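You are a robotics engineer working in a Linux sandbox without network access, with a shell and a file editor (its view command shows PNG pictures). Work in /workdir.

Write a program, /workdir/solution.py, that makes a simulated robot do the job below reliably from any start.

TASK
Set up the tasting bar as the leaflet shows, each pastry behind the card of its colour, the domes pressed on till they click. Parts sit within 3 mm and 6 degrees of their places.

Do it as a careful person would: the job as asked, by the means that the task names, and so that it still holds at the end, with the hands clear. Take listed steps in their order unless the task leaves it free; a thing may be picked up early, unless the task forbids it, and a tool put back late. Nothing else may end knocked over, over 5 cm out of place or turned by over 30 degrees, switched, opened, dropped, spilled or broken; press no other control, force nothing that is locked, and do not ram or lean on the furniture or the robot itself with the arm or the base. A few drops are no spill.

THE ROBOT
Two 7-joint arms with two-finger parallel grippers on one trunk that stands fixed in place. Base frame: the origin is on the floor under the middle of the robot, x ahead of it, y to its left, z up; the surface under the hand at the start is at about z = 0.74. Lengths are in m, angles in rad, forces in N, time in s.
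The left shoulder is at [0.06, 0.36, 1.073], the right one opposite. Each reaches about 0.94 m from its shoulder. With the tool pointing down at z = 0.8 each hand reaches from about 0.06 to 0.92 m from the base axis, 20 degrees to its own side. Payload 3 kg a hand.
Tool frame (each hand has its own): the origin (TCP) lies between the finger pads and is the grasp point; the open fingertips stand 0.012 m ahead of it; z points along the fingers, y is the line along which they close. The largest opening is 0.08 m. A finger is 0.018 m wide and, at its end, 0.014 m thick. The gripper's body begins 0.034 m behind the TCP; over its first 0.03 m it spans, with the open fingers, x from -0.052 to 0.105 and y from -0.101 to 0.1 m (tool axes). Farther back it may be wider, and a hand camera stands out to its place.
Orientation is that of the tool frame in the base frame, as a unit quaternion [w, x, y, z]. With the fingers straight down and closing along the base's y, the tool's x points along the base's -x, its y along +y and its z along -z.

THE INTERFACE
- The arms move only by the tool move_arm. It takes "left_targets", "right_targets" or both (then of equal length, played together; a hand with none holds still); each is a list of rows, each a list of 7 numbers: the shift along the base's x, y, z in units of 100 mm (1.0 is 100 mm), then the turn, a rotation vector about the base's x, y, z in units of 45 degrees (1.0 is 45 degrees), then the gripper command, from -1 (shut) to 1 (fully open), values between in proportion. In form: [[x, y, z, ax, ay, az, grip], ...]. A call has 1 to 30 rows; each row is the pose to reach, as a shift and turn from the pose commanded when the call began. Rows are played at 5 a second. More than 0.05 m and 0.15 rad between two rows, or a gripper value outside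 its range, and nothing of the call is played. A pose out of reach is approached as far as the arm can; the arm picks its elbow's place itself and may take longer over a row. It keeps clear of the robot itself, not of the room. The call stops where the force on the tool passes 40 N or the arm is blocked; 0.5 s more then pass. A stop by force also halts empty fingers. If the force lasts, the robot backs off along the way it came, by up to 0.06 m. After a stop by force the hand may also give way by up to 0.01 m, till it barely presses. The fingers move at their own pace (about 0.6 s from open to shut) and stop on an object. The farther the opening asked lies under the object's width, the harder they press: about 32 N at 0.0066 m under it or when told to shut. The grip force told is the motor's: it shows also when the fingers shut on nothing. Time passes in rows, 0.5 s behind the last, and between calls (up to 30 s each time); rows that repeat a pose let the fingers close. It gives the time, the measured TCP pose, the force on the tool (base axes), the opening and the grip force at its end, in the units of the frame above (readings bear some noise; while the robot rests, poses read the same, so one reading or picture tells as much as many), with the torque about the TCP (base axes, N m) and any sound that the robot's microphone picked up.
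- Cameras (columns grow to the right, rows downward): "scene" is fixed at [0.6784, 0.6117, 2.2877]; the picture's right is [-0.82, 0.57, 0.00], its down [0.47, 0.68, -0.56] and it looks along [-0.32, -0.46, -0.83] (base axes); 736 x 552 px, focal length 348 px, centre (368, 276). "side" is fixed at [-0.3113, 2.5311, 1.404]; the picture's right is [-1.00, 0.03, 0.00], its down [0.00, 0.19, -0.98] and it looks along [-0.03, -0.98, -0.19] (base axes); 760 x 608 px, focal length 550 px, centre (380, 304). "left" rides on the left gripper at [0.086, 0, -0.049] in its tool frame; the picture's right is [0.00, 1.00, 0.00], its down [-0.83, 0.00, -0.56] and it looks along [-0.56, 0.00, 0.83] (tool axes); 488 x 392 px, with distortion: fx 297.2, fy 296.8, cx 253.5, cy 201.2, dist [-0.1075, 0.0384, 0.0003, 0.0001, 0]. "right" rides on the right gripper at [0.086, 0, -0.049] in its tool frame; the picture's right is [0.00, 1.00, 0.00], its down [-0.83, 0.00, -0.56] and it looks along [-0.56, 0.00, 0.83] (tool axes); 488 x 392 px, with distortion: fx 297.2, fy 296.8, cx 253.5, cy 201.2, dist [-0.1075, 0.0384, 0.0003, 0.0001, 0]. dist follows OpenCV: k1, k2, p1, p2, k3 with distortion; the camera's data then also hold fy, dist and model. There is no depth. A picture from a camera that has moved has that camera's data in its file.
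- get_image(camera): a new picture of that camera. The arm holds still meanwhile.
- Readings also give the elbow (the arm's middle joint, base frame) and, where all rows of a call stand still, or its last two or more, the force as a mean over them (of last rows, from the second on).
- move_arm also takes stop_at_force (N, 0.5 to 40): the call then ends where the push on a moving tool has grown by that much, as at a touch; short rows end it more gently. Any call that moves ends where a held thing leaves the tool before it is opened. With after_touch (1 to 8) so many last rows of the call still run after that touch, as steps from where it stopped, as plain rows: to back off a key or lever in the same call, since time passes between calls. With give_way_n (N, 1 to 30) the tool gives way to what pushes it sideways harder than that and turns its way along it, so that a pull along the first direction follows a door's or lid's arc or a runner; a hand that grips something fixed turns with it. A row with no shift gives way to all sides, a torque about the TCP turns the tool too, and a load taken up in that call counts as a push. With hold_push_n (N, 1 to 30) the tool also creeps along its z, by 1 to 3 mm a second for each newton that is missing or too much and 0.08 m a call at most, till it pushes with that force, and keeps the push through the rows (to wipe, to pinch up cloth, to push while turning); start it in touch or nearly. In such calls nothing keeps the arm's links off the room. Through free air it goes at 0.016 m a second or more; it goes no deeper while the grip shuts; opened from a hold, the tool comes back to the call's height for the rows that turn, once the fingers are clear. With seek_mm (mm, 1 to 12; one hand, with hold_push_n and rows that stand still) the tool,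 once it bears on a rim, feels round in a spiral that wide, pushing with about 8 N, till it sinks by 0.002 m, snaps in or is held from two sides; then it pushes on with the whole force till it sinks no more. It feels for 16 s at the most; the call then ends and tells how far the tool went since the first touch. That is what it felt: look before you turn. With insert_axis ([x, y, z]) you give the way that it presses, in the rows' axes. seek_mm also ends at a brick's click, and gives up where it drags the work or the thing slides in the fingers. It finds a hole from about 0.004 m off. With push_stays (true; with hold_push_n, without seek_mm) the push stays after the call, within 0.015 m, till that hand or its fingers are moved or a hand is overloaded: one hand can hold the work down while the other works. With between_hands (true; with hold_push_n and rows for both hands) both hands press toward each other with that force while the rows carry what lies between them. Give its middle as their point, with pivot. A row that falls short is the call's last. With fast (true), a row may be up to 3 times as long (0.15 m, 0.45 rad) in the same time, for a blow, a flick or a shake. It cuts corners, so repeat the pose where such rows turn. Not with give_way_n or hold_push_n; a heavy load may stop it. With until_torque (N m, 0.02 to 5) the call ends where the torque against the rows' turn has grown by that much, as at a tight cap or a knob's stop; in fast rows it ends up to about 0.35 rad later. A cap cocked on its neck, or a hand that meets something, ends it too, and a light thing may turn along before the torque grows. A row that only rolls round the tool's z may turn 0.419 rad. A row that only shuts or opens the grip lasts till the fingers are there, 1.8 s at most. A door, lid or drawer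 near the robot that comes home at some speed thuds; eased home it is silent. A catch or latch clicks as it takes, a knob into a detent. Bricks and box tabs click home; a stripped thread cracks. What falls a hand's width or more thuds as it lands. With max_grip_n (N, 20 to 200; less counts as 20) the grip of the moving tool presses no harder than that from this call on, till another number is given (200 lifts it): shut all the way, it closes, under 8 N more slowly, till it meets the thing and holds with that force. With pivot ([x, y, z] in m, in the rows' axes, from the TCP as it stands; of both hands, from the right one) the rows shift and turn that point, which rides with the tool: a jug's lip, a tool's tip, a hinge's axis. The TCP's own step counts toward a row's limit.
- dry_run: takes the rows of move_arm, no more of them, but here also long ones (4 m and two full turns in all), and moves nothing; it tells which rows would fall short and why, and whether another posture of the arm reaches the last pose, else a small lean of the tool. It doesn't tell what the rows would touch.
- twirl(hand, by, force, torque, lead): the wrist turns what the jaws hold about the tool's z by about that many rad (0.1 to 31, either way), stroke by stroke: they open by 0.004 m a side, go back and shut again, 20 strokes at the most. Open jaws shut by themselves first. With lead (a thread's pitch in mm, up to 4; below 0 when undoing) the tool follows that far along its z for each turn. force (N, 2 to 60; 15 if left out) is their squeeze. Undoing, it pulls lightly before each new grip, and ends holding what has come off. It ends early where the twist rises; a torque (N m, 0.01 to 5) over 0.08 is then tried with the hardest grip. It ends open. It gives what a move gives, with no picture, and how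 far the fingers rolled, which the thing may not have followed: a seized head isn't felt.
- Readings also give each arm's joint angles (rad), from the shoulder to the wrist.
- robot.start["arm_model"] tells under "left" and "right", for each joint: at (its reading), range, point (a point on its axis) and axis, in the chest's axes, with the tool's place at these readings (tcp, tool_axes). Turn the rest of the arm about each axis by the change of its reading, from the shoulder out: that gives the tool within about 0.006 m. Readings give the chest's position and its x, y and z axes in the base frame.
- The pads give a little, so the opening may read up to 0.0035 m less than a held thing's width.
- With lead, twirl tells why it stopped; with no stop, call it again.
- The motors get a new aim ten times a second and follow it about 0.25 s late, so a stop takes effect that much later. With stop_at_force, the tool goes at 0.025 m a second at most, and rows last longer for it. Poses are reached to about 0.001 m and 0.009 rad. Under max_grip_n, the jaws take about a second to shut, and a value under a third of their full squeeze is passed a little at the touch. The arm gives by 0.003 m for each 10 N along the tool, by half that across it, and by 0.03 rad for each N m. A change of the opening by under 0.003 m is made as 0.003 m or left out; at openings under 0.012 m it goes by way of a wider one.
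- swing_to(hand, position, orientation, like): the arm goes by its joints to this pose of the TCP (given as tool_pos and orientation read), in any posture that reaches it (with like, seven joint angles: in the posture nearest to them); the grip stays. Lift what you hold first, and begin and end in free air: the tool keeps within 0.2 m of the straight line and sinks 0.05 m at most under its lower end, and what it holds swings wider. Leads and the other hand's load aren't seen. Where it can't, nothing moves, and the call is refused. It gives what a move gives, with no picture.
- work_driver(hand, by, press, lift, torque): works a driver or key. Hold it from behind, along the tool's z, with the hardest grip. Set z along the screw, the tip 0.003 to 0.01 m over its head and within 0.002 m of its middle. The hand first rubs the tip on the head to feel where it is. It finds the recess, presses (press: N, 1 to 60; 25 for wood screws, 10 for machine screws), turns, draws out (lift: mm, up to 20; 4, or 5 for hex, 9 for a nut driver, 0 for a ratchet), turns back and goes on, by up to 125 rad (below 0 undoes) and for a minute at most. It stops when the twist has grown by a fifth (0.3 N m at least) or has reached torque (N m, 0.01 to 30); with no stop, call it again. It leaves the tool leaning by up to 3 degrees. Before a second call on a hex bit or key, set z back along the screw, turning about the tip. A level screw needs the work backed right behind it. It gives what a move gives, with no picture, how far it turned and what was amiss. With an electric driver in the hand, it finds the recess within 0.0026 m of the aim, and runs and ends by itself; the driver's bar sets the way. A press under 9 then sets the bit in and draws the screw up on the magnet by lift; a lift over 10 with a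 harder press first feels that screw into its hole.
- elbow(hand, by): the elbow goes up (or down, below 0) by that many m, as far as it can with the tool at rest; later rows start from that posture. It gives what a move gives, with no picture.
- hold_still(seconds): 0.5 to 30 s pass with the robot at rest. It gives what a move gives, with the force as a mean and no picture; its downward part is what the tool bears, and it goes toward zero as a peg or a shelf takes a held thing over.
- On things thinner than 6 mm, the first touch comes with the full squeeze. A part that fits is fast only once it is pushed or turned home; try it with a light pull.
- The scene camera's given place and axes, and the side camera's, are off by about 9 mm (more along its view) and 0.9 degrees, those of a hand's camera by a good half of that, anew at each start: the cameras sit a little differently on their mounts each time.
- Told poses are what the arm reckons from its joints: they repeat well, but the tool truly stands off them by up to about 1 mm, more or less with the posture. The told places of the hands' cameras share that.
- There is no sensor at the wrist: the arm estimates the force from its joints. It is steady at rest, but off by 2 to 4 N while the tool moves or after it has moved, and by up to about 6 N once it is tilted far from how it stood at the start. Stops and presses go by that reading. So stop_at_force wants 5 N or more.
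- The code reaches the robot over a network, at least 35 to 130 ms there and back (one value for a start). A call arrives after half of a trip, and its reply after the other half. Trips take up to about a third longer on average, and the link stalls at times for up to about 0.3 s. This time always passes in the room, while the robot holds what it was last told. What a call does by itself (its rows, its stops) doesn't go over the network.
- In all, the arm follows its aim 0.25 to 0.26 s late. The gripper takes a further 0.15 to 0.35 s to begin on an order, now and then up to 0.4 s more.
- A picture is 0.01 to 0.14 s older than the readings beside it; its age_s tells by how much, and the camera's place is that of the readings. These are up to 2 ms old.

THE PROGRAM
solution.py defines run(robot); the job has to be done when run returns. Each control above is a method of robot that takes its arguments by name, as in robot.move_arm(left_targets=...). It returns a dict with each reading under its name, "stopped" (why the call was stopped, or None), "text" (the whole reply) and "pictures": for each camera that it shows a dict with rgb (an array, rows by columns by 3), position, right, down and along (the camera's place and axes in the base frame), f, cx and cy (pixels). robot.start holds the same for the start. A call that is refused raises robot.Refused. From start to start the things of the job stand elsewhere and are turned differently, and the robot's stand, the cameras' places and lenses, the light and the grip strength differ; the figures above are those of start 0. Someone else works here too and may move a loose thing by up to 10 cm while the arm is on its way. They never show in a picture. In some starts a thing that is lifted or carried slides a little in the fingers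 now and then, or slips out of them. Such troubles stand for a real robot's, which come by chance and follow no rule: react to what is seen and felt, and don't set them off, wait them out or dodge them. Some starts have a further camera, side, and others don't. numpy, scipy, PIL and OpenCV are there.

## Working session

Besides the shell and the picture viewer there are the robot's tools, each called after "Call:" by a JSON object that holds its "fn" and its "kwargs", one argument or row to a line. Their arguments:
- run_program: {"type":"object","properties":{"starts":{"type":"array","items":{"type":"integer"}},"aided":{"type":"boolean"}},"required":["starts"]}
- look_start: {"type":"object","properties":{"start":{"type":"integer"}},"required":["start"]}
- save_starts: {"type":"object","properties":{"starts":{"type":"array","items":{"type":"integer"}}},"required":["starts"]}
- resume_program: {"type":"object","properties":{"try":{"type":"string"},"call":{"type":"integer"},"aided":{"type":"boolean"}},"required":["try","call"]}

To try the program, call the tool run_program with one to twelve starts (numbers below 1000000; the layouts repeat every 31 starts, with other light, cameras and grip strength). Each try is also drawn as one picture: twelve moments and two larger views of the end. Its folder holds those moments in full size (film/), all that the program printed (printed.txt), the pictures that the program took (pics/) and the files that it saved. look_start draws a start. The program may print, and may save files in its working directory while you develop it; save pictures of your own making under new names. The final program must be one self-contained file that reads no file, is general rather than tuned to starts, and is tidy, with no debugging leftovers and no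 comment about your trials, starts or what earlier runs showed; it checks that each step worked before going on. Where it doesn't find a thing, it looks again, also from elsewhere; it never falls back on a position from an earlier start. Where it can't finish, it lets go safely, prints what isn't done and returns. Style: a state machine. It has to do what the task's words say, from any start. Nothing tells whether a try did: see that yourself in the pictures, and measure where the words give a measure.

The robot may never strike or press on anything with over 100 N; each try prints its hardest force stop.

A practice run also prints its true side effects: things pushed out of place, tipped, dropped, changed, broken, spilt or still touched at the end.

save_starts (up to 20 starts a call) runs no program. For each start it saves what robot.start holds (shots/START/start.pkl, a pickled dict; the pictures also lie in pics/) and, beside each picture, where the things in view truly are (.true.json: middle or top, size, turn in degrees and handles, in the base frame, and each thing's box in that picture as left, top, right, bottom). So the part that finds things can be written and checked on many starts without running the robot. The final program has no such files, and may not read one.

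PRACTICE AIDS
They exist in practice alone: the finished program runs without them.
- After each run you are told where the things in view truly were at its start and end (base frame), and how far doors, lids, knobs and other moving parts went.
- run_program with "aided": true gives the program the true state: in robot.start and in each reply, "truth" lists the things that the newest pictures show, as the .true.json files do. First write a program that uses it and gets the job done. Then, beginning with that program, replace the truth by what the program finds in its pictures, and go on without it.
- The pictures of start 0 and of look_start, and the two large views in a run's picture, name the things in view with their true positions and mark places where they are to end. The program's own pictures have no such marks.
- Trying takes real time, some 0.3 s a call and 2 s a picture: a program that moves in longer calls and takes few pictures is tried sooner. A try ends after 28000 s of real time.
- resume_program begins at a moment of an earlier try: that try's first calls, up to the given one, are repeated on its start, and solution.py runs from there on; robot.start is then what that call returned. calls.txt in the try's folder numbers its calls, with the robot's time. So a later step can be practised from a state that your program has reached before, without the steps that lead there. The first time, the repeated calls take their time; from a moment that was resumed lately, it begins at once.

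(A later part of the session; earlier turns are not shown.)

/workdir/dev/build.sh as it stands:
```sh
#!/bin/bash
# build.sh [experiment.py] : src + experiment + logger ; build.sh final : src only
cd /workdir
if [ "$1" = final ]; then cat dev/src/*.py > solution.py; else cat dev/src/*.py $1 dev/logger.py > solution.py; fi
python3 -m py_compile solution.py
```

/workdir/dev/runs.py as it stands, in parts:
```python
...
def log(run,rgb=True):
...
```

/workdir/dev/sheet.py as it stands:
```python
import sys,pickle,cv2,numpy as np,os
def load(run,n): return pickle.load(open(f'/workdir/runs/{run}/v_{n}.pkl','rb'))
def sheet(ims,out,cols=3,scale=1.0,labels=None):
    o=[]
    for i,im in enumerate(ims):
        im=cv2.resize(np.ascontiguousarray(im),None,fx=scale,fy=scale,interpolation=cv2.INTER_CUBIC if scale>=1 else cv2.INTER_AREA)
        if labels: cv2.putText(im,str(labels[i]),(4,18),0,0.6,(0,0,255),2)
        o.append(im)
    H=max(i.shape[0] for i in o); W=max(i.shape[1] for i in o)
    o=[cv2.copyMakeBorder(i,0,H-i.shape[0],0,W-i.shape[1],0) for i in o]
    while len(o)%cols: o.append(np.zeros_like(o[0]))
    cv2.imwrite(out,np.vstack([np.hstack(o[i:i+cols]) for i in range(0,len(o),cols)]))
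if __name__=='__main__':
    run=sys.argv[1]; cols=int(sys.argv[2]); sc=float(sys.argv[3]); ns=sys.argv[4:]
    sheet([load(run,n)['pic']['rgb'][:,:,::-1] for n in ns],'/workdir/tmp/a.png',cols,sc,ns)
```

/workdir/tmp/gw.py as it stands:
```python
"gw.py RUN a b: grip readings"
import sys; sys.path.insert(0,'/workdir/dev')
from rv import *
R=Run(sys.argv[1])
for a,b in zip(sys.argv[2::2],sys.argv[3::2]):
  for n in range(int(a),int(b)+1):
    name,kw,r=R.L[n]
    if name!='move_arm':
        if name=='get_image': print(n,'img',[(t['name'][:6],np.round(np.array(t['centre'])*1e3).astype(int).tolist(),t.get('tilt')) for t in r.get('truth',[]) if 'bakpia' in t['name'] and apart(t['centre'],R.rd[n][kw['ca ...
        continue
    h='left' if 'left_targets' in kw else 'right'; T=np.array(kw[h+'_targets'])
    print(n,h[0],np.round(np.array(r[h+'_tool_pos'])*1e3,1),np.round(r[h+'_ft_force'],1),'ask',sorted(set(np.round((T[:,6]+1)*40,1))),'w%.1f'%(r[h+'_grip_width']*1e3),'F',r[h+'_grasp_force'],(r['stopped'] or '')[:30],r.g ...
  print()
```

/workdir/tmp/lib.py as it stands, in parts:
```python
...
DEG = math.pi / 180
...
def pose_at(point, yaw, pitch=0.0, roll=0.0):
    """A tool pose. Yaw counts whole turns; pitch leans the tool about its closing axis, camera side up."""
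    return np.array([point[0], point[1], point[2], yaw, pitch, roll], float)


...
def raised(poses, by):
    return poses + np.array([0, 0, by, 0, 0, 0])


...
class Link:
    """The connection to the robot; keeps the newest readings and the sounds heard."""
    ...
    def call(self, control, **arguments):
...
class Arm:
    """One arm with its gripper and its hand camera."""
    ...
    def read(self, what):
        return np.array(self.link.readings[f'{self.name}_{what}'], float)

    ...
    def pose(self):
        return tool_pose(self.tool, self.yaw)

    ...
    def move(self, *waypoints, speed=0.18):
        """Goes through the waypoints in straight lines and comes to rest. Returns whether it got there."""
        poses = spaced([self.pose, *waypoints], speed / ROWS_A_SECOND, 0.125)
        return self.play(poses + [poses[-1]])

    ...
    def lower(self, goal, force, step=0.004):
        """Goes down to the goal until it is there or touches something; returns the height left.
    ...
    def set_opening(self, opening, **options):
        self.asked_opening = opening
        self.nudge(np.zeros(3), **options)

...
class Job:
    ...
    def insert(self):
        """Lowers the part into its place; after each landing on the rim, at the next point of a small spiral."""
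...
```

```bash
cd /workdir; cat > tmp/pw2.py <<'E'
import sys, glob, pickle, re, numpy as np
def load(d):
    f=open(d+'/log.pkl','rb')
    while True:
        try: yield pickle.load(f)
        except EOFError: return
A=[]
for d in sorted(sum([glob.glob('/workdir/runs/%s_start*'%r) for r in sys.argv[1:]],[])):
    o=[]; L=list(load(d))
    for k,(i,name,kw,r) in enumerate(L):
        if name!='move_arm': continue
        h='left' if 'left_targets' in kw else 'right'; T=(np.array(kw[h+'_targets'])[:,6]+1)*40
        if len(T)==4 and abs(T[0]-35.2)<.1 and T[3]>T[0]:
            p=L[k-1][3]; n=L[k+1][3]
            A.append((r['t']-p['t'],(p[h+'_tool_pos'][2]-r[h+'_tool_pos'][2])*1e3,r[h+'_grip_width']*1e3,r[h+'_grasp_force'],n[h+'_grasp_force'],r[h+'_ft_force'][2]-p[h+'_ft_force'][2],p[h+'_grip_width']*1e3))
            if d.endswith('042_start32'): print(i,np.round(A[-1],2))
A=np.array(A); print(len(A))
for lo,hi in ((0,1.45),(1.45,1.55),(1.55,1.65),(1.65,1.8),(1.8,2),(2,2.2),(2.2,5)):
    m=(A[:,0]>=lo)&(A[:,0]<hi)
    if m.any(): print(lo,m.sum(),np.round(A[m].mean(0),2),np.round(A[m].std(0),2))
E
python3 tmp/pw2.py 022 023 025 031 033 035 042; python3 - <<'E'
import sys; sys.path.insert(0,'/workdir/dev')
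from runs import *
for n,name,kw,r in log('042_start32',False):
    if n in (188,296): print(r['text'][:700]); print()
E
```

```text
154 [ 1.4  1.1 36.   1.7  1.9  2.6 40.3]
188 [ 1.3  1.6 35.6  2.5  1.5  3.8 39.9]
235 [ 1.9  4.3 36.3  1.   0.6  0.4 40.9]
296 [ 1.9  3.9 36.3  0.1  0.7  1.2 40.9]
139
0 85 [ 1.38  2.46 35.85  1.97  1.43  2.71 40.55] [0.04 0.65 0.5  0.51 0.46 0.79 0.56]
1.45 22 [ 1.5   2.67 35.88  1.78  1.45  2.5  40.7 ] [0.   0.46 0.69 0.45 0.64 0.75 0.59]
1.55 7 [ 1.6   3.04 35.79  1.67  1.26  2.19 40.76] [0.   0.42 0.41 0.39 0.28 1.13 0.5 ]
1.65 1 [ 1.7  3.5 35.6  1.7  1.6  1.9 40.7] [0. 0. 0. 0. 0. 0. 0.]
1.8 15 [ 1.89  3.73 36.54  0.63  0.76  0.67 40.75] [0.03 0.72 0.43 0.62 0.44 1.01 0.27]
2 6 [ 2.03  3.95 36.43  1.67  0.58  0.1  40.78] [0.07 0.46 0.43 2.   0.45 0.49 0.52]
2.2 3 [ 2.43  4.23 36.33  0.07  0.97  0.2  40.67] [0.19 0.38 0.09 0.05 0.63 0.36 0.09]
t: 268.9
left_tool_pos: [0.8846, 0.2318, 0.7719]
left_orientation: [0.151, 0.495, 0.851, -0.088]
left_ft_force: [-2.6, 1.4, 2.4]
left_mean force: [-2.93, 1.34, 3.11]
left_moment: [-0.05, -0.13, 0.0]
left_grip_width: 0.0356
left_grasp_force: 2.5
left_joint angles: [-0.014, 1.407, 0.316, 0.644, -0.012, 0.916, -1.038]
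left_elbow: [0.385, 0.3389, 1.047]
right_tool_pos: [0.4196, -0.4802, 1.1196]
right_orientation: [-0.129, 0.002, 0.992, -0.001]
right_ft_force: [1.2, 0.0, -0.4]
right_mean force: [1.1, -0.01, -0.47]
right_moment: [0.01, 0.13, -0.05]
right_grip_width: 0.0601
right_grasp_force: 0.1
right_joint angles: [-0.321, -0.393, 0.033, 2.314, -0.065, 1.466, -0.274]
right_elbow: [0.0191, -0.3431

t: 420.4
left_tool_pos: [0.8851, 0.1128, 0.7698]
left_orientation: [0.06, 0.937, -0.252, 0.234]
left_ft_force: [-1.9, 0.3, 0.4]
left_mean force: [-0.89, 1.21, 2.11]
left_moment: [0.19, -0.09, 0.08]
left_grip_width: 0.0363
left_grasp_force: 0.1
left_joint angles: [-0.03, 1.457, 0.661, 0.794, -0.754, 0.583, -3.183]
left_elbow: [0.3829, 0.319, 1.0439]
right_tool_pos: [0.4199, -0.4802, 1.1196]
right_orientation: [-0.13, 0.002, 0.992, -0.001]
right_ft_force: [1.0, 0.0, 0.9]
right_mean force: [0.98, -0.05, 0.92]
right_moment: [0.03, 0.11, -0.06]
right_grip_width: 0.0601
right_grasp_force: 0.1
right_joint angles: [-0.321, -0.393, 0.033, 2.314, -0.065, 1.466, -0.274]
right_elbow: [0.0191, -0.3431, 1
```

```bash
cd /workdir; python3 tmp/gw.py 042_start32 239 249 | sed 's/np.float64//g'; awk '$1>=310 && $1<=470' runs/042_start32/trace.txt | grep -E "aim|insert|press|check" | cut -c1-170; python3 - <<'E'
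import json
t=json.load(open('/workdir/shots/1/pics/000_scene.true.json')) if __import__('os').path.exists('/workdir/shots/1/pics/000_scene.true.json') else None
print(str(t)[:900])
E
```

```text
240 l [618.7 194.7 858.4] [-2.7  1.8 -1.2] ask [(33.5)] w34.0 F 2.1  
241 img [('green ', [619, 194, 844], 1)]
242 l [621.1 193.9 855.6] [-2.1  2.4 -0.2] ask [(33.5)] w34.0 F 1.9  
243 l [621.3 194.1 819.8] [-1.3  2.1  0. ] ask [(33.5)] w34.0 F 2.1  
244 img [('green ', [621, 194, 805], 1)]
245 l [620.4 194.4 810.8] [-2.2  1.3  1.2] ask [(33.5)] w34.0 F 1.8  
246 l [620.7 193.2 799.4] [-1.3  2.  -0.2] ask [(33.5)] w34.0 F 1.8  
247 l [620.7 193.2 799.4] [-1.1  2.1  0.2] ask [(45.5)] w45.9 F 0.1  
248 l [620.5 193.6 858.9] [-0.8  3.1 -2. ] ask [(45.5)] w45.9 F 0.2  
249 img [('green ', [621, 193, 779], 0)]

326 470 aim > INSERT dome r H(0.0,0.0 p0.0 y0.0 0.39 29) B(0.2,1.0 0.94 116) Rpa(0.6,-2.0 0.83 64) H(0.0,0.0 p0.0 y0.0 0.86 65) B(0.2,0.9 0.79 80)
330 474 insert > PRESS dome r left20.1
333 485 press > RELEASE dome r
344 488 check > CHOOSE dome r B(0.2,0.5 0.91 124) M(-0.0,-0.3 1.00 40)
358 509 aim > INSERT dome r H(0.0,0.0 p0.0 y0.0 0.87 68) B(0.6,0.9 0.94 118) Rpa(0.2,-0.6 0.56 43) H(0.0,0.0 p0.0 y0.0 0.62 48) B(0.5,1.3 0.71 62)
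362 514 insert > PRESS dome r left19.3
365 525 press > RELEASE dome r
377 530 check > CHOOSE dome r B(0.6,0.6 0.88 119) M(0.3,0.2 0.90 37)
391 552 aim > INSERT dome r H(0.0,0.0 p0.0 y0.0 0.46 34) B(0.8,0.9 0.84 104) Rpa(0.2,0.1 0.88 68) H(0.0,0.0 p0.0 y0.0 0.76 56) B(0.8,0.9 0.80 67)
395 558 insert > AIM dome r left24.0
399 558 aim > INSERT dome r H(0.0,0.0 p0.0 y0.0 0.64 48) B(0.7,0.8 0.78 65)
400 563 insert > PRESS dome r left21.5
403 574 press > RELEASE dome r
415 578 check > CHOOSE dome r B(0.8,0.5 0.90 131) M(0.1,0.8 0.98 40)
431 607 aim > INSERT dome l H(0.0,0.0 p0.0 y0.0 0.40 31) B(-0.0,-0.0 0.95 92) Rpa(0.9,-0.2 0.97 74) H(0.0,0.0 p0.0 y0.0 0.87 66) B(0.2,0.0 0.94 81)
435 613 insert > PRESS dome l left20.8
439 621 press > RELEASE dome l
448 625 check > CHOOSE dome l B(0.2,0.3 0.98 115) M(0.4,-0.0 1.00 40)
465 654 aim > INSERT brown_card r H(0.0,0.0 p0.0 y0.0 0.94 130) B(0.2,0.9 0.97 151) H(0.0,0.0 p0.0 y0.0 0.95 131) B(0.2,1.1 0.99 85)
469 659 insert > RELEASE brown_card r left20.4
{'time_s': 0.0, 'things': [{'name': 'tasting board', 'centre': [0.62, 0.05, 0.755], 'size': [0.4, 0.145, 0.03], 'yaw': -90.0, 'tilt': 0, 'foot_top_z': [0.74, 0.77], 'box': [492, 301, 564, 377]}, {'name': 'sample cup', 'centre': [0.475, 0.196, 0.75], 'size': [0.052, 0.052, 0.02], 'yaw': -74.0, 'tilt': 0, 'foot_top_z': [0.74, 0.76], 'box': [513, 297, 521, 307]}, {'name': 'green bakpia pastry', 'centre': [0.885, 0.172, 0.756], 'size': [0.04, 0.04, 0.024], 'yaw': 91.0, 'tilt': 0, 'foot_top_z': [0.744, 0.768], 'box': [593, 348, 605, 358]}, {'name': 'green flavour card', 'centre': [0.786, -0.136, 0.768], 'size': [0.05, 0.003, 0.036], 'yaw': -87.0, 'tilt': 0, 'foot_top_z': [0.75, 0.786]}, {'name': 'sample cup', 'centre': [0.622, 0.479, 0.75], 'size': [0.052, 0.052, 0.02], 'yaw': 165.0, 'tilt':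 0, 'foot_top_z': [0.74, 0.76], 'box': [562, 280, 574, 290]}, {'name': 'yellow bakpia pastry', 'centre'
```

```bash
cd /workdir; cat > dev/exp_f.py <<'E'


def run(robot):
    link=Link(robot); L,R=Arm(link,'left'),Arm(link,'right')
    key=int(abs(robot.start['left_tool_pos'][0])*1e5)
    L.move(L.park)
    g=lambda w:2*w/.08-1
    def go(ws,dzs,**o):
        t=link.readings['t']
        r=link.call('move_arm',left_targets=[[0,0,dz*.01,0,0,0,g(w*1e-3)] for w,dz in zip(ws,dzs)],**o); L.asked_opening=ws[-1]*1e-3
        return (r['t']-t,L.opening*1e3,L.squeeze,bool(r['stopped']),L.push)
    def A(): go([40.5]*3,[0]*3); return go([35.2,35.2,36.5,36.5],[-2,-4,-4,-4])
    def B(): go([40.5]*3,[0]*3); return go([35.7,35.7,36.6,36.6],[-2,-4,-4,-4])
    def D(): go([40.5]*3,[0]*3); return go([35.4,35.4,36.7,36.7],[-2,-4,-2,-4])
    def C():
        go([36.0]*3,[5,11,11]); go([37.0]*2,[-2,-4]); return go([37.0]*4,[-4,-8,-11,-11])
    for name,v in zip(('green','yellow','purple','brown'),VARIANTS):
        v=locals()[v]
        L.set_opening(.056,max_grip_n=20); L.move(raised(L.pose,max(0,.86-L.pose[2])),pose_at((.8,.32,.92),70*DEG))
        r=link.call('get_image',camera='left'); c=[t['centre'] for t in r['truth']+robot.start['truth'] if name+' bakpia' in t['name']][0]
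        p=pose_at((c[0],c[1],.7674),70*DEG); L.move(raised(p,.05)); L.lower(raised(p,.004),5)
        if CRUSH: L.set_opening(0.0,max_grip_n=200); L.set_opening(.056); break
        res=[]
        for i in range(N):
            a=v(); b=go([L.asked_opening*1e3]*4,[5,10,5,0]); c=go([56]*3,[0,0,4]); res.append(a+b)
            if i%5==4: L.move(raised(p,.004))
        a=np.array(res,float); s=lambda k,ix:' '.join('%.1f'%x for x in np.sort(a[:,k])[ix])
        print(v.__name__,'slow',int((a[:,0]>1.75).sum()),'w',s(1,[0,1,N//2,-1]),'F',s(2,[0,N//2,-1]),'| w',s(6,[0,1,N//2,-1]),'F',s(7,[0,1,N//2,-1]),'stops',int(a[:,3].sum()+a[:,8].sum()),'push',s(4,[N//2,-1]))
    L.set_opening(.056); L.move(raised(L.pose,.07))
E
(echo; echo "CRUSH=True; N=25; VARIANTS='ABCD'"; cat dev/exp_f.py) > tmp/exp.py; dev/build.sh tmp/exp.py
```

```text
(no output)
```

Call:
{"fn": "run_program", "kwargs": {
  "starts": [0],
  "aided": true
}}

```text
start 0: the program ran to its end; ended at 19 s after 10 calls; force stops 0; side effects: taste bakpia1 broken; picture: runs/043_start0/film.png
truly, at the start (base frame, m): tasting board middle [0.648, 0.052, 0.755], turned -90.0 degrees; sample cup middle [0.699, 0.501, 0.75], turned 54.0 degrees; green bakpia pastry middle [0.82, 0.29, 0.756], turned 91.0 degrees; green flavour card middle [0.804, -0.166, 0.768], turned -97.0 degrees; sample cup middle [0.568, 0.457, 0.75], turned -9.0 degrees; yellow bakpia pastry middle [0.818, 0.41, 0.756], turned 91.0 degrees; yellow flavour card middle [0.784, -0.325, 0.768], turned -97.0 degrees; sample cup middle [0.623, 0.37, 0.75], turned 118.0 degrees; purple bakpia pastry middle [0.821, 0.23, 0.756], turned 91.0 degrees; purple flavour card middle [0.814, -0.087, 0.768], turned -97.0 degrees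; sample cup middle [0.417, 0.438, 0.75], turned 79.0 degrees; brown bakpia pastry middle [0.819, 0.35, 0.756], turned 91.0 degrees; brown flavour card middle [0.794, -0.246, 0.768], turned -97.0 degrees; sign rod middle [0.776, 0.082, 0.813], turned 82.0 degrees; sign rod middle [0.766, 0.013, 0.813], turned 82.0 degrees; tasting sign middle [0.442, 0.218, 0.762], turned -84.0 degrees
truly, at the end (base frame, m): tasting board middle [0.648, 0.052, 0.755], turned -90.0 degrees; sample cup middle [0.699, 0.501, 0.75], turned 54.0 degrees; green bakpia pastry middle [0.819, 0.289, 0.756], turned 86.0 degrees; green flavour card middle [0.804, -0.166, 0.768], turned -97.0 degrees; sample cup middle [0.568, 0.457, 0.75], turned -9.0 degrees; yellow bakpia pastry middle [0.818, 0.41, 0.756], turned 91.0 degrees; yellow flavour card middle [0.784, -0.325, 0.768], turned -97.0 degrees; sample cup middle [0.623, 0.37, 0.75], turned 118.0 degrees; purple bakpia pastry middle [0.821, 0.23, 0.756], turned 91.0 degrees; purple flavour card middle [0.814, -0.087, 0.768], turned -97.0 degrees; sample cup middle [0.417, 0.438, 0.75], turned 79.0 degrees; brown bakpia pastry middle [0.819, 0.35, 0.756], turned 91.0 degrees; brown flavour card middle [0.794, -0.246, 0.768], turned -97.0 degrees; sign rod middle [0.776, 0.082, 0.813], turned 82.0 degrees; sign rod middle [0.766, 0.013, 0.813], turned 82.0 degrees; tasting sign middle [0.442, 0.218, 0.762], turned -84.0 degrees
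```

```bash
cd /workdir; (echo; echo "CRUSH=False; N=25; VARIANTS='ABCD'"; cat dev/exp_f.py) > tmp/exp.py; dev/build.sh tmp/exp.py
```

```text
(no output)
```

Call:
{"fn": "run_program", "kwargs": {
  "starts": [0,31,62],
  "aided": true
}}

```text
start 0: the program ran to its end; ended at 685 s after 468 calls; force stops 0; side effects: none; picture: runs/044_start0/film.png
truly, at the start (base frame, m): tasting board middle [0.648, 0.052, 0.755], turned -90.0 degrees; sample cup middle [0.699, 0.501, 0.75], turned 54.0 degrees; green bakpia pastry middle [0.82, 0.29, 0.756], turned 91.0 degrees; green flavour card middle [0.804, -0.166, 0.768], turned -97.0 degrees; sample cup middle [0.568, 0.457, 0.75], turned -9.0 degrees; yellow bakpia pastry middle [0.818, 0.41, 0.756], turned 91.0 degrees; yellow flavour card middle [0.784, -0.325, 0.768], turned -97.0 degrees; sample cup middle [0.623, 0.37, 0.75], turned 118.0 degrees; purple bakpia pastry middle [0.821, 0.23, 0.756], turned 91.0 degrees; purple flavour card middle [0.814, -0.087, 0.768], turned -97.0 degrees; sample cup middle [0.417, 0.438, 0.75], turned 79.0 degrees; brown bakpia pastry middle [0.819, 0.35, 0.756], turned 91.0 degrees; brown flavour card middle [0.794, -0.246, 0.768], turned -97.0 degrees; sign rod middle [0.776, 0.082, 0.813], turned 82.0 degrees; sign rod middle [0.766, 0.013, 0.813], turned 82.0 degrees; tasting sign middle [0.442, 0.218, 0.762], turned -84.0 degrees
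truly, at the end (base frame, m): tasting board middle [0.648, 0.052, 0.755], turned -90.0 degrees; sample cup middle [0.699, 0.501, 0.75], turned 54.0 degrees; green bakpia pastry middle [0.82, 0.285, 0.756], turned 85.0 degrees; green flavour card middle [0.804, -0.166, 0.768], turned -97.0 degrees; sample cup middle [0.568, 0.457, 0.75], turned -9.0 degrees; yellow bakpia pastry middle [0.818, 0.41, 0.756], turned 85.0 degrees; yellow flavour card middle [0.784, -0.325, 0.768], turned -97.0 degrees; sample cup middle [0.623, 0.37, 0.75], turned 118.0 degrees; purple bakpia pastry middle [0.821, 0.228, 0.756], turned 85.0 degrees; purple flavour card middle [0.814, -0.087, 0.768], turned -97.0 degrees; sample cup middle [0.417, 0.438, 0.75], turned 79.0 degrees; brown bakpia pastry middle [0.82, 0.35, 0.756], turned 85.0 degrees; brown flavour card middle [0.794, -0.246, 0.768], turned -97.0 degrees; sign rod middle [0.776, 0.082, 0.813], turned 82.0 degrees; sign rod middle [0.766, 0.013, 0.813], turned 82.0 degrees; tasting sign middle [0.442, 0.218, 0.762], turned -84.0 degrees
A slow 1 w 35.1 35.1 35.9 37.1 F 0.0 1.5 2.4 | w 35.1 35.1 35.5 36.7 F 0.1 0.4 1.4 2.6 stops 0 push 0.8 2.3
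B slow 0 w 35.5 35.9 36.3 36.7 F 0.7 1.7 2.7 | w 35.9 35.9 36.3 36.7 F 0.8 0.8 1.3 2.7 stops 0 push 0.8 3.3
C slow 4 w 36.3 36.7 38.2 38.2 F 0.0 0.2 1.9 | w 36.3 36.3 38.2 38.2 F 0.0 0.0 0.1 2.3 stops 0 push -0.2 7.0
D slow 2 w 35.5 35.5 35.9 37.1 F 0.2 1.2 2.2 | w 35.1 35.5 35.9 36.7 F 0.2 0.5 1.1 2.3 stops 0 push 1.0 2.7

start 31: the program ran to its end; ended at 698 s after 468 calls; force stops 0; side effects: none; picture: runs/044_start31/film.png
truly, at the start (base frame, m): tasting board middle [0.648, 0.052, 0.755], turned -90.0 degrees; sample cup middle [0.699, 0.501, 0.75], turned 54.0 degrees; green bakpia pastry middle [0.82, 0.29, 0.756], turned 91.0 degrees; green flavour card middle [0.804, -0.166, 0.768], turned -97.0 degrees; sample cup middle [0.568, 0.457, 0.75], turned -9.0 degrees; yellow bakpia pastry middle [0.818, 0.41, 0.756], turned 91.0 degrees; yellow flavour card middle [0.784, -0.325, 0.768], turned -97.0 degrees; sample cup middle [0.623, 0.37, 0.75], turned 118.0 degrees; purple bakpia pastry middle [0.821, 0.23, 0.756], turned 91.0 degrees; purple flavour card middle [0.814, -0.087, 0.768], turned -97.0 degrees; sample cup middle [0.417, 0.438, 0.75], turned 79.0 degrees; brown bakpia pastry middle [0.819, 0.35, 0.756], turned 91.0 degrees; brown flavour card middle [0.794, -0.246, 0.768], turned -97.0 degrees; sign rod middle [0.776, 0.082, 0.813], turned 82.0 degrees; sign rod middle [0.766, 0.013, 0.813], turned 82.0 degrees; tasting sign middle [0.442, 0.218, 0.762], turned -84.0 degrees
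truly, at the end (base frame, m): tasting board middle [0.648, 0.052, 0.755], turned -90.0 degrees; sample cup middle [0.699, 0.501, 0.75], turned 54.0 degrees; green bakpia pastry middle [0.822, 0.291, 0.756], turned 85.0 degrees; green flavour card middle [0.804, -0.166, 0.768], turned -97.0 degrees; sample cup middle [0.568, 0.457, 0.75], turned -9.0 degrees; yellow bakpia pastry middle [0.818, 0.408, 0.756], turned 85.0 degrees; yellow flavour card middle [0.784, -0.325, 0.768], turned -97.0 degrees; sample cup middle [0.623, 0.37, 0.75], turned 118.0 degrees; purple bakpia pastry middle [0.821, 0.23, 0.756], turned 85.0 degrees; purple flavour card middle [0.814, -0.087, 0.768], turned -97.0 degrees; sample cup middle [0.417, 0.438, 0.75], turned 79.0 degrees; brown bakpia pastry middle [0.82, 0.35, 0.756], turned 85.0 degrees; brown flavour card middle [0.794, -0.246, 0.768], turned -97.0 degrees; sign rod middle [0.776, 0.082, 0.813], turned 82.0 degrees; sign rod middle [0.766, 0.013, 0.813], turned 82.0 degrees; tasting sign middle [0.442, 0.218, 0.762], turned -84.0 degrees
A slow 2 w 35.2 35.2 35.5 37.0 F 0.0 1.3 2.6 | w 35.2 35.2 35.5 36.6 F 0.5 0.5 1.3 2.7 stops 0 push 0.8 1.7
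B slow 1 w 35.5 35.9 36.3 37.0 F 0.9 1.7 2.4 | w 35.5 35.9 36.3 36.6 F 0.7 0.9 2.0 2.7 stops 0 push 1.4 3.0
C slow 4 w 30.0 35.5 37.7 38.5 F 0.0 0.1 8.2 | w 35.5 35.9 37.7 38.5 F 0.0 0.0 0.1 2.2 stops 0 push 0.2 7.3
D slow 1 w 35.5 35.5 35.9 37.4 F 0.1 1.8 2.8 | w 35.5 35.5 35.9 37.4 F 0.7 0.8 1.9 2.7 stops 0 push 1.2 3.4

start 62: the program ran to its end; ended at 721 s after 468 calls; force stops 0; side effects: none; picture: runs/044_start62/film.png
truly, at the start (base frame, m): tasting board middle [0.648, 0.053, 0.755], turned -90.0 degrees; sample cup middle [0.699, 0.501, 0.75], turned 54.0 degrees; green bakpia pastry middle [0.82, 0.29, 0.756], turned 91.0 degrees; green flavour card middle [0.804, -0.166, 0.768], turned -97.0 degrees; sample cup middle [0.567, 0.457, 0.75], turned -9.0 degrees; yellow bakpia pastry middle [0.818, 0.41, 0.756], turned 91.0 degrees; yellow flavour card middle [0.784, -0.325, 0.768], turned -97.0 degrees; sample cup middle [0.622, 0.37, 0.75], turned 118.0 degrees; purple bakpia pastry middle [0.821, 0.23, 0.756], turned 91.0 degrees; purple flavour card middle [0.814, -0.087, 0.768], turned -97.0 degrees; sample cup middle [0.417, 0.438, 0.75], turned 79.0 degrees; brown bakpia pastry middle [0.819, 0.35, 0.756], turned 91.0 degrees; brown flavour card middle [0.794, -0.245, 0.768], turned -97.0 degrees; sign rod middle [0.776, 0.083, 0.813], turned 82.0 degrees; sign rod middle [0.766, 0.013, 0.813], turned 82.0 degrees; tasting sign middle [0.442, 0.218, 0.762], turned -84.0 degrees
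truly, at the end (base frame, m): tasting board middle [0.648, 0.053, 0.755], turned -90.0 degrees; sample cup middle [0.699, 0.501, 0.75], turned 54.0 degrees; green bakpia pastry middle [0.822, 0.29, 0.756], turned 85.0 degrees; green flavour card middle [0.804, -0.166, 0.768], turned -97.0 degrees; sample cup middle [0.567, 0.457, 0.75], turned -9.0 degrees; yellow bakpia pastry middle [0.817, 0.405, 0.756], turned 85.0 degrees; yellow flavour card middle [0.784, -0.325, 0.768], turned -97.0 degrees; sample cup middle [0.622, 0.37, 0.75], turned 118.0 degrees; purple bakpia pastry middle [0.82, 0.227, 0.756], turned 85.0 degrees; purple flavour card middle [0.814, -0.087, 0.768], turned -97.0 degrees; sample cup middle [0.417, 0.438, 0.75], turned 79.0 degrees; brown bakpia pastry middle [0.82, 0.35, 0.756], turned 85.0 degrees; brown flavour card middle [0.794, -0.245, 0.768], turned -97.0 degrees; sign rod middle [0.776, 0.083, 0.813], turned 82.0 degrees; sign rod middle [0.766, 0.013, 0.813], turned 82.0 degrees; tasting sign middle [0.442, 0.218, 0.762], turned -84.0 degrees
A slow 2 w 35.2 35.2 36.3 36.9 F 0.3 1.9 2.4 | w 35.0 35.2 36.3 36.9 F 0.9 0.9 1.9 2.7 stops 0 push 1.6 3.2
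B slow 0 w 35.7 35.9 36.5 37.0 F 1.1 1.9 2.6 | w 35.9 36.1 36.5 37.2 F 0.7 1.0 2.0 2.8 stops 0 push 2.4 3.7
C slow 2 w 35.7 35.7 36.3 37.4 F 0.1 0.9 2.5 | w 35.7 35.9 36.3 37.4 F 0.3 0.5 1.1 2.6 stops 0 push 7.5 9.4
D slow 0 w 35.5 35.7 36.5 37.0 F 0.9 1.6 2.7 | w 35.5 35.7 36.3 37.0 F 0.4 0.4 1.2 2.1 stops 0 push 1.9 4.0
```

```bash
cd /workdir; python3 - <<'E'
s=open('dev/exp_f.py').read()
s=s.replace("    def C():","""    def E(): go([40.5]*3,[0]*3); return go([36.0,36.0,36.9,36.9],[-2,-4,-4,-4])
    def F(): go([40.5]*3,[0]*3); return go([36.0,36.0,36.6,36.6],[-2,-4,-4,-4])
    def G(): go([41.0]*3,[0]*3); return go([36.4,36.4,37.2,37.2],[-2,-4,-4,-4])
    def C():""")
open('dev/exp_f.py','w').write(s)
E
(echo; echo "CRUSH=False; N=70; VARIANTS='BEFG'"; cat dev/exp_f.py) > tmp/exp.py; dev/build.sh tmp/exp.py
```

```text
(no output)
```

Call:
{"fn": "run_program", "kwargs": {
  "starts": [0,124,155],
  "aided": true
}}

```text
start 0: the program ran to its end; ended at 1792 s after 1199 calls; force stops 0; side effects: none; picture: runs/045_start0/film.png
truly, at the start (base frame, m): tasting board middle [0.648, 0.052, 0.755], turned -90.0 degrees; sample cup middle [0.699, 0.501, 0.75], turned 54.0 degrees; green bakpia pastry middle [0.82, 0.29, 0.756], turned 91.0 degrees; green flavour card middle [0.804, -0.166, 0.768], turned -97.0 degrees; sample cup middle [0.568, 0.457, 0.75], turned -9.0 degrees; yellow bakpia pastry middle [0.818, 0.41, 0.756], turned 91.0 degrees; yellow flavour card middle [0.784, -0.325, 0.768], turned -97.0 degrees; sample cup middle [0.623, 0.37, 0.75], turned 118.0 degrees; purple bakpia pastry middle [0.821, 0.23, 0.756], turned 91.0 degrees; purple flavour card middle [0.814, -0.087, 0.768], turned -97.0 degrees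; sample cup middle [0.417, 0.438, 0.75], turned 79.0 degrees; brown bakpia pastry middle [0.819, 0.35, 0.756], turned 91.0 degrees; brown flavour card middle [0.794, -0.246, 0.768], turned -97.0 degrees; sign rod middle [0.776, 0.082, 0.813], turned 82.0 degrees; sign rod middle [0.766, 0.013, 0.813], turned 82.0 degrees; tasting sign middle [0.442, 0.218, 0.762], turned -84.0 degrees
truly, at the end (base frame, m): tasting board middle [0.648, 0.052, 0.755], turned -90.0 degrees; sample cup middle [0.699, 0.501, 0.75], turned 54.0 degrees; green bakpia pastry middle [0.82, 0.289, 0.756], turned 85.0 degrees; green flavour card middle [0.804, -0.166, 0.768], turned -97.0 degrees; sample cup middle [0.568, 0.457, 0.75], turned -9.0 degrees; yellow bakpia pastry middle [0.818, 0.41, 0.756], turned 85.0 degrees; yellow flavour card middle [0.784, -0.325, 0.768], turned -97.0 degrees; sample cup middle [0.623, 0.37, 0.75], turned 118.0 degrees; purple bakpia pastry middle [0.823, 0.232, 0.756], turned 85.0 degrees; purple flavour card middle [0.814, -0.087, 0.768], turned -97.0 degrees; sample cup middle [0.417, 0.438, 0.75], turned 79.0 degrees; brown bakpia pastry middle [0.82, 0.351, 0.756], turned 85.0 degrees; brown flavour card middle [0.794, -0.246, 0.768], turned -97.0 degrees; sign rod middle [0.776, 0.082, 0.813], turned 82.0 degrees; sign rod middle [0.766, 0.013, 0.813], turned 82.0 degrees; tasting sign middle [0.442, 0.218, 0.762], turned -84.0 degrees
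B slow 0 w 35.9 35.9 36.3 37.1 F 0.5 2.0 2.8 | w 35.5 35.9 36.3 37.1 F 0.8 0.8 2.0 3.6 stops 1 push 1.2 3.2
E slow 3 w 35.5 35.5 36.7 37.1 F 0.1 1.7 2.7 | w 35.5 35.5 36.7 37.1 F 0.4 0.6 1.5 2.9 stops 0 push 1.5 3.4
F slow 0 w 35.5 35.5 36.7 37.1 F 0.5 1.9 3.1 | w 35.5 35.9 36.7 37.1 F 0.0 0.5 1.8 2.9 stops 0 push 1.5 3.6
G slow 2 w 35.5 35.5 36.7 37.4 F 0.0 1.6 2.9 | w 35.5 36.3 37.1 38.2 F 0.0 0.1 1.5 2.8 stops 0 push 1.1 3.6

start 124: the program ran to its end; ended at 1820 s after 1199 calls; force stops 0; side effects: none; picture: runs/045_start124/film.png
truly, at the start (base frame, m): tasting board middle [0.648, 0.053, 0.755], turned -90.0 degrees; sample cup middle [0.699, 0.501, 0.75], turned 54.0 degrees; green bakpia pastry middle [0.82, 0.29, 0.756], turned 91.0 degrees; green flavour card middle [0.804, -0.166, 0.768], turned -97.0 degrees; sample cup middle [0.567, 0.457, 0.75], turned -9.0 degrees; yellow bakpia pastry middle [0.818, 0.41, 0.756], turned 91.0 degrees; yellow flavour card middle [0.784, -0.325, 0.768], turned -97.0 degrees; sample cup middle [0.622, 0.37, 0.75], turned 118.0 degrees; purple bakpia pastry middle [0.821, 0.23, 0.756], turned 91.0 degrees; purple flavour card middle [0.814, -0.087, 0.768], turned -97.0 degrees; sample cup middle [0.417, 0.438, 0.75], turned 79.0 degrees; brown bakpia pastry middle [0.819, 0.35, 0.756], turned 91.0 degrees; brown flavour card middle [0.794, -0.245, 0.768], turned -97.0 degrees; sign rod middle [0.776, 0.083, 0.813], turned 82.0 degrees; sign rod middle [0.766, 0.013, 0.813], turned 82.0 degrees; tasting sign middle [0.442, 0.218, 0.762], turned -84.0 degrees
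truly, at the end (base frame, m): tasting board middle [0.648, 0.053, 0.755], turned -90.0 degrees; sample cup middle [0.699, 0.501, 0.75], turned 54.0 degrees; green bakpia pastry middle [0.822, 0.29, 0.756], turned 85.0 degrees; green flavour card middle [0.804, -0.166, 0.768], turned -97.0 degrees; sample cup middle [0.567, 0.457, 0.75], turned -9.0 degrees; yellow bakpia pastry middle [0.82, 0.409, 0.756], turned 85.0 degrees; yellow flavour card middle [0.784, -0.325, 0.768], turned -97.0 degrees; sample cup middle [0.622, 0.37, 0.75], turned 118.0 degrees; purple bakpia pastry middle [0.821, 0.226, 0.756], turned 85.0 degrees; purple flavour card middle [0.814, -0.087, 0.768], turned -97.0 degrees; sample cup middle [0.417, 0.438, 0.75], turned 79.0 degrees; brown bakpia pastry middle [0.82, 0.349, 0.756], turned 85.0 degrees; brown flavour card middle [0.794, -0.245, 0.768], turned -97.0 degrees; sign rod middle [0.776, 0.083, 0.813], turned 82.0 degrees; sign rod middle [0.766, 0.013, 0.813], turned 82.0 degrees; tasting sign middle [0.442, 0.218, 0.762], turned -84.0 degrees
B slow 1 w 35.7 35.7 36.4 37.4 F 0.8 1.7 2.8 | w 35.7 35.7 36.4 37.4 F 0.8 1.1 1.9 3.0 stops 0 push 3.6 5.6
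E slow 4 w 35.3 36.0 36.7 37.4 F 0.8 1.7 2.8 | w 35.7 36.0 36.7 37.4 F 0.7 0.8 1.9 2.8 stops 0 push 3.8 5.6
F slow 2 w 36.0 36.0 36.4 37.1 F 0.4 1.5 2.5 | w 36.0 36.0 36.4 37.1 F 0.2 0.3 1.3 2.8 stops 0 push 3.6 5.7
G slow 1 w 35.7 35.7 36.7 37.4 F 0.1 1.7 2.5 | w 36.4 36.4 36.7 38.5 F 0.0 0.1 1.6 3.0 stops 0 push 3.9 6.0

start 155: the program ran to its end; ended at 1762 s after 1199 calls; force stops 0; side effects: none; picture: runs/045_start155/film.png
truly, at the start (base frame, m): tasting board middle [0.648, 0.053, 0.755], turned -90.0 degrees; sample cup middle [0.699, 0.501, 0.75], turned 54.0 degrees; green bakpia pastry middle [0.82, 0.29, 0.756], turned 91.0 degrees; green flavour card middle [0.804, -0.166, 0.768], turned -97.0 degrees; sample cup middle [0.567, 0.457, 0.75], turned -9.0 degrees; yellow bakpia pastry middle [0.818, 0.41, 0.756], turned 91.0 degrees; yellow flavour card middle [0.784, -0.325, 0.768], turned -97.0 degrees; sample cup middle [0.622, 0.37, 0.75], turned 118.0 degrees; purple bakpia pastry middle [0.821, 0.23, 0.756], turned 91.0 degrees; purple flavour card middle [0.814, -0.087, 0.768], turned -97.0 degrees; sample cup middle [0.417, 0.438, 0.75], turned 79.0 degrees; brown bakpia pastry middle [0.819, 0.35, 0.756], turned 91.0 degrees; brown flavour card middle [0.794, -0.245, 0.768], turned -97.0 degrees; sign rod middle [0.776, 0.083, 0.813], turned 82.0 degrees; sign rod middle [0.766, 0.013, 0.813], turned 82.0 degrees; tasting sign middle [0.442, 0.218, 0.762], turned -84.0 degrees
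truly, at the end (base frame, m): tasting board middle [0.648, 0.053, 0.755], turned -90.0 degrees; sample cup middle [0.699, 0.501, 0.75], turned 54.0 degrees; green bakpia pastry middle [0.822, 0.289, 0.756], turned 85.0 degrees; green flavour card middle [0.804, -0.166, 0.768], turned -97.0 degrees; sample cup middle [0.567, 0.457, 0.75], turned -9.0 degrees; yellow bakpia pastry middle [0.819, 0.412, 0.756], turned 85.0 degrees; yellow flavour card middle [0.784, -0.325, 0.768], turned -97.0 degrees; sample cup middle [0.622, 0.37, 0.75], turned 118.0 degrees; purple bakpia pastry middle [0.822, 0.227, 0.756], turned 85.0 degrees; purple flavour card middle [0.814, -0.087, 0.768], turned -97.0 degrees; sample cup middle [0.417, 0.438, 0.75], turned 79.0 degrees; brown bakpia pastry middle [0.82, 0.347, 0.756], turned 85.0 degrees; brown flavour card middle [0.794, -0.245, 0.768], turned -97.0 degrees; sign rod middle [0.776, 0.083, 0.813], turned 82.0 degrees; sign rod middle [0.766, 0.013, 0.813], turned 82.0 degrees; tasting sign middle [0.442, 0.218, 0.762], turned -84.0 degrees
B slow 0 w 35.6 35.9 36.2 37.0 F 0.8 1.8 2.6 | w 35.6 35.9 36.2 37.0 F 0.6 0.6 2.0 2.8 stops 0 push 0.7 4.5
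E slow 0 w 35.4 35.9 36.5 37.0 F 0.2 1.7 3.0 | w 35.4 35.9 36.5 37.0 F 0.5 0.7 1.8 2.7 stops 0 push 0.6 3.1
F slow 0 w 35.4 35.9 36.5 37.3 F 0.5 1.8 3.0 | w 35.4 35.9 36.7 37.3 F 0.5 0.5 1.9 2.9 stops 0 push 1.2 3.5
G slow 0 w 35.4 36.2 37.0 37.5 F 0.4 1.6 2.7 | w 36.2 36.2 36.7 38.3 F 0.1 0.3 1.4 2.8 stops 0 push 0.3 2.7
```

```bash
cd /workdir; cat dev/src/15_edges.py; cat dev/held.py | head -20
```

```text
# ---------------------------------------------------------------- fitting outlines to pictures
# An outline is an array with a row per edge point: place, outward normal, tangent, and the mix of (red, green, blue)
# that rises outward across the edge. The tangent's length tells over how many pixels to each side the edge is averaged.

LIGHTER = np.array([1, 1, 1]) / 3


def edge_line(a, b, normal, count, mix, spread=1.0):
    a, b = np.array(a, float), np.array(b, float)
    places = a + (b - a) * np.linspace(0, 1, count)[:, None]
    return np.hstack([places, np.tile(np.r_[normal, spread * unit(b - a), mix], (count, 1))])


def edge_ring(centre, radius, count, mix):
    angle = np.arange(count) * 2 * math.pi / count
    out = np.c_[np.cos(angle), np.sin(angle), 0 * angle]
    return np.hstack([np.array(centre) + radius * out, out, np.cross(UP, out), np.tile(mix, (count, 1))])


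def revolved(profile, count=32):
    """The corner points of a round body, from (radius, height) pairs."""
    return np.vstack([edge_ring((0, 0, z), radius, count, LIGHTER)[:, :3] for radius, z in profile])


def silhouette(points, eye, count, mix):
    """The outline of the convex body with these corner points, as seen from the eye."""
    look = unit(points.mean(axis=0) - eye)
    right = unit(np.cross(look, (0.3, 0.1, 1.0)))
    flat = (points - eye) @ np.c_[right, np.cross(look, right)] / ((points - eye) @ look)[:, None]
    order = cv2.convexHull((flat * 1000).astype(np.float32), returnPoints=False).ravel()
    order = np.r_[order, order[0]]
    run = np.r_[0, np.cumsum(np.linalg.norm(np.diff(flat[order], axis=0), axis=1))]
    at = np.interp((np.arange(count) + 0.5) / count * run[-1], run, np.arange(len(run)))
    a, b = points[order[at.astype(int)]], points[order[at.astype(int) + 1]]
    places = a + (b - a) * (at % 1)[:, None]
    normals = unit(np.cross(b - a, places - eye))
    normals *= np.sign(np.sum(normals * (places - points.mean(axis=0)), axis=1))[:, None]
    return np.hstack([places, normals, unit(np.cross(places - eye, normals)), np.tile(mix, (count, 1))])


def facing(outline, eye):
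    """How far each edge's normal points toward the eye, from -1 to 1."""
    return np.sum(unit(eye - outline[:, :3]) * outline[:, 3:6], axis=1)


class Match:
    """The edges of a picture that lie within `reach` pixels of an outline."""

    def __init__(self, view, outline, frame, reach, colour=None):
        pixels = view.project(frame(outline[:, :3]))
        along = unit(view.project(frame(outline[:, :3] + outline[:, 6:9] * 1e-4)) - pixels)
        across = np.c_[-along[:, 1], along[:, 0]]
        outward = view.project(frame(outline[:, :3] + outline[:, 3:6] * 1e-4)) - pixels
        across *= np.where(np.sum(outward * across, axis=1) < 0, -1, 1)[:, None]
        offsets = np.arange(-reach - 1, reach + 1.01, 0.5)
        scan = pixels[:, None] + offsets[:, None] * across[:, None]
        image = view.colour if colour is None else colour
        spread = along * np.linalg.norm(outline[:, 6:9], axis=1, keepdims=True)
        profile = sum(sample(image, scan + k * spread[:, None]) for k in (-1, 0, 1)) / 3
        level = np.sum(profile * outline[:, None, 9:], axis=2) / (0.15 + profile.mean(axis=(1, 2)))[:, None]
        slope = level[:, 2:] - level[:, :-2]
        peak, row = 1 + np.argmax(slope[:, 1:-1], axis=1), np.arange(len(outline))
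        before, top, after = slope[row, peak - 1], slope[row, peak], slope[row, peak + 1]
        fine = np.clip(0.5 * (before - after) / np.minimum(before - 2 * top + after, -1e-9), -1, 1)
        found = pixels + (offsets[peak + 1] + 0.5 * fine)[:, None] * across
        visible = view.sees if colour is None else view.inside
        seen = visible(pixels) & visible(found)
        good = seen & (top > 0.03) & (top >= before) & (top >= after)
        self.view, self.seen = view, int(seen.sum())
        self.points, self.found, self.across = outline[good, :3], found[good], across[good]

    def misses(self, frame):
        return np.sum((self.view.project(frame(self.points)) - self.found) * self.across, axis=1)


def solve(misses, start, slack, reach):
    """Robust least squares over the unknowns that have some slack; the slack also ties them to zero."""
    free, scale = np.flatnonzero(slack), max(0.6, reach / 4)

    def filled(x):
        full = np.zeros(len(slack))
        full[free] = x * slack[free]
        return full

    def residuals(x):
        e = misses(filled(x))
        return np.r_[np.sign(e) * scale * np.sqrt(np.log1p((e / scale) ** 2)), x]

    return filled(least_squares(residuals, start[free] / slack[free], ftol=1e-4, x_scale=1.0, max_nfev=25).x)


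Fit = namedtuple('Fit', 'frame share count seen')


def fit_body(views, shape, frame, slack, reaches=(8, 4, 2), about=None, start=np.zeros(6)):
    """Fits a body's outline to the views; the slack is given in the axes `about` (by default its own).

    Returns its frame, and the share and count of the edge points that fit, out of those that are seen.
    """
    about = about or frame
    held, change, slack = about.inverse() @ frame, np.array(start, float), np.array(slack, float)
    for reach in reaches:
        frame = about.moved(change) @ held
        matches = [Match(view, shape(frame.local(view.place)), frame, reach) for view in views]

        def misses(trial):
            trial_frame = about.moved(trial) @ held
            return np.concatenate([match.misses(trial_frame) for match in matches])

        change = solve(misses, change, slack, reach)
    count, seen = int(np.sum(np.abs(misses(change)) < 1.2)), sum(match.seen for match in matches)
    return Fit(about.moved(change) @ held, count / max(1, seen), count, seen)


# ---------------------------------------------------------------- spotting things by their colour
# A patch is a rounded rectangle at some height that a colour test fills, with a rim round it that it leaves empty.

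Patch = namedtuple('Patch', 'test height half radius rim')


def level_map(views, test, grid, z):
    """On the level z: 1 where the views pass the test, -1 where they fail it, 0 where none sees the place."""
    points = np.dstack([*grid, np.full(grid[0].shape, z)])
    total, weights = np.zeros(grid[0].shape), np.zeros(grid[0].shape)
    for view in views:
        distance2 = np.sum((points - view.place) ** 2, axis=2)
        near = distance2 < 0.7 ** 2
        pixels = view.project(points[near])
        weight = view.sees(pixels) / distance2[near] ** 2
        total[near] += weight * (2 * sample(test(view).astype(np.float32), pixels) - 1)
        weights[near] += weight
    return (total / np.maximum(weights, 1e-9)).astype(np.float32)


def spot(views, patches, level, window, step, yaw_step, least, most):
    """Scores and coarse frames of up to `most` bodies that stand on the level, best first; window is (centre, half width)."""
    spans = [WORK_X, WORK_Y] if window is None else [(c - window[1], c + window[1]) for c in window[0][:2]]
    grid = np.meshgrid(*[np.arange(*span, step) for span in spans], indexing='ij')
    maps = [level_map(views, patch.test, grid, level + patch.height) for patch in patches]
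    yaws = np.arange(0, math.pi, yaw_step) if yaw_step else [0.0]
    best, best_yaw = np.full(grid[0].shape, -1.0), np.zeros(grid[0].shape)
    for yaw in yaws:
        scores = []
        for patch, evidence in zip(patches, maps):
            n = int((math.hypot(*patch.half) + patch.radius + patch.rim) / step) + 1
            gx, gy = np.meshgrid(*[np.arange(-n, n + 1) * step] * 2, indexing='ij')
            c, s = math.cos(yaw), math.sin(yaw)
            beyond = np.hypot(np.maximum(np.abs(c * gx + s * gy) - patch.half[0], 0),
                              np.maximum(np.abs(c * gy - s * gx) - patch.half[1], 0)) - patch.radius
            core, rim = beyond <= 0, (beyond > 0) & (beyond < patch.rim)
            kernel = (core / core.sum() - rim / rim.sum()) / 2
            scores.append(cv2.filter2D(evidence, -1, kernel, borderType=cv2.BORDER_CONSTANT))
        score = (np.min(scores, axis=0) * 3 + np.mean(scores, axis=0)) / 4
        best_yaw[score > best] = yaw
        best = np.maximum(best, score)
    found = []
    spacing = max(0.03, max(patch.half[0] for patch in patches))
    while len(found) < most and best.max() > least:
        at = np.unravel_index(np.argmax(best), best.shape)
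        found.append((best[at], upright((grid[0][at], grid[1][at], level), best_yaw[at])))
        best[np.hypot(grid[0] - grid[0][at], grid[1] - grid[1][at]) < spacing] = -1
    return found
"held.py RUN a b [cols] : looks in calls a..b, cropped round the hand, with the held outline after that state"
import sys; sys.path.insert(0,'/workdir/dev')
from rv import *
R=Run(sys.argv[1]); P=Scene().parts; ims=[]; lab=[]
for n in R.file:
    if int(sys.argv[2])<=n<=int(sys.argv[3]):
        v=R.view(n); x=R.state(n); p=P[x['part']]
        f=v.tool@Frame(*x['held']) if x['held'] and x["state"]!="release" else (x['parts'][x['part']][0] and Frame(*x['parts'][x['part']][0]))
        im=draw(v,p.held_outline(f.local(v.place))[::2],f,1.5) if f else cv2.resize(bgr(v),None,fx=1.5,fy=1.5)
        ims.append(im[120:560,140:620]); lab.append('%d %s'%(n,x['state']))
show(ims,int(sys.argv[4]) if len(sys.argv)>4 else 3,1.0,lab)
```

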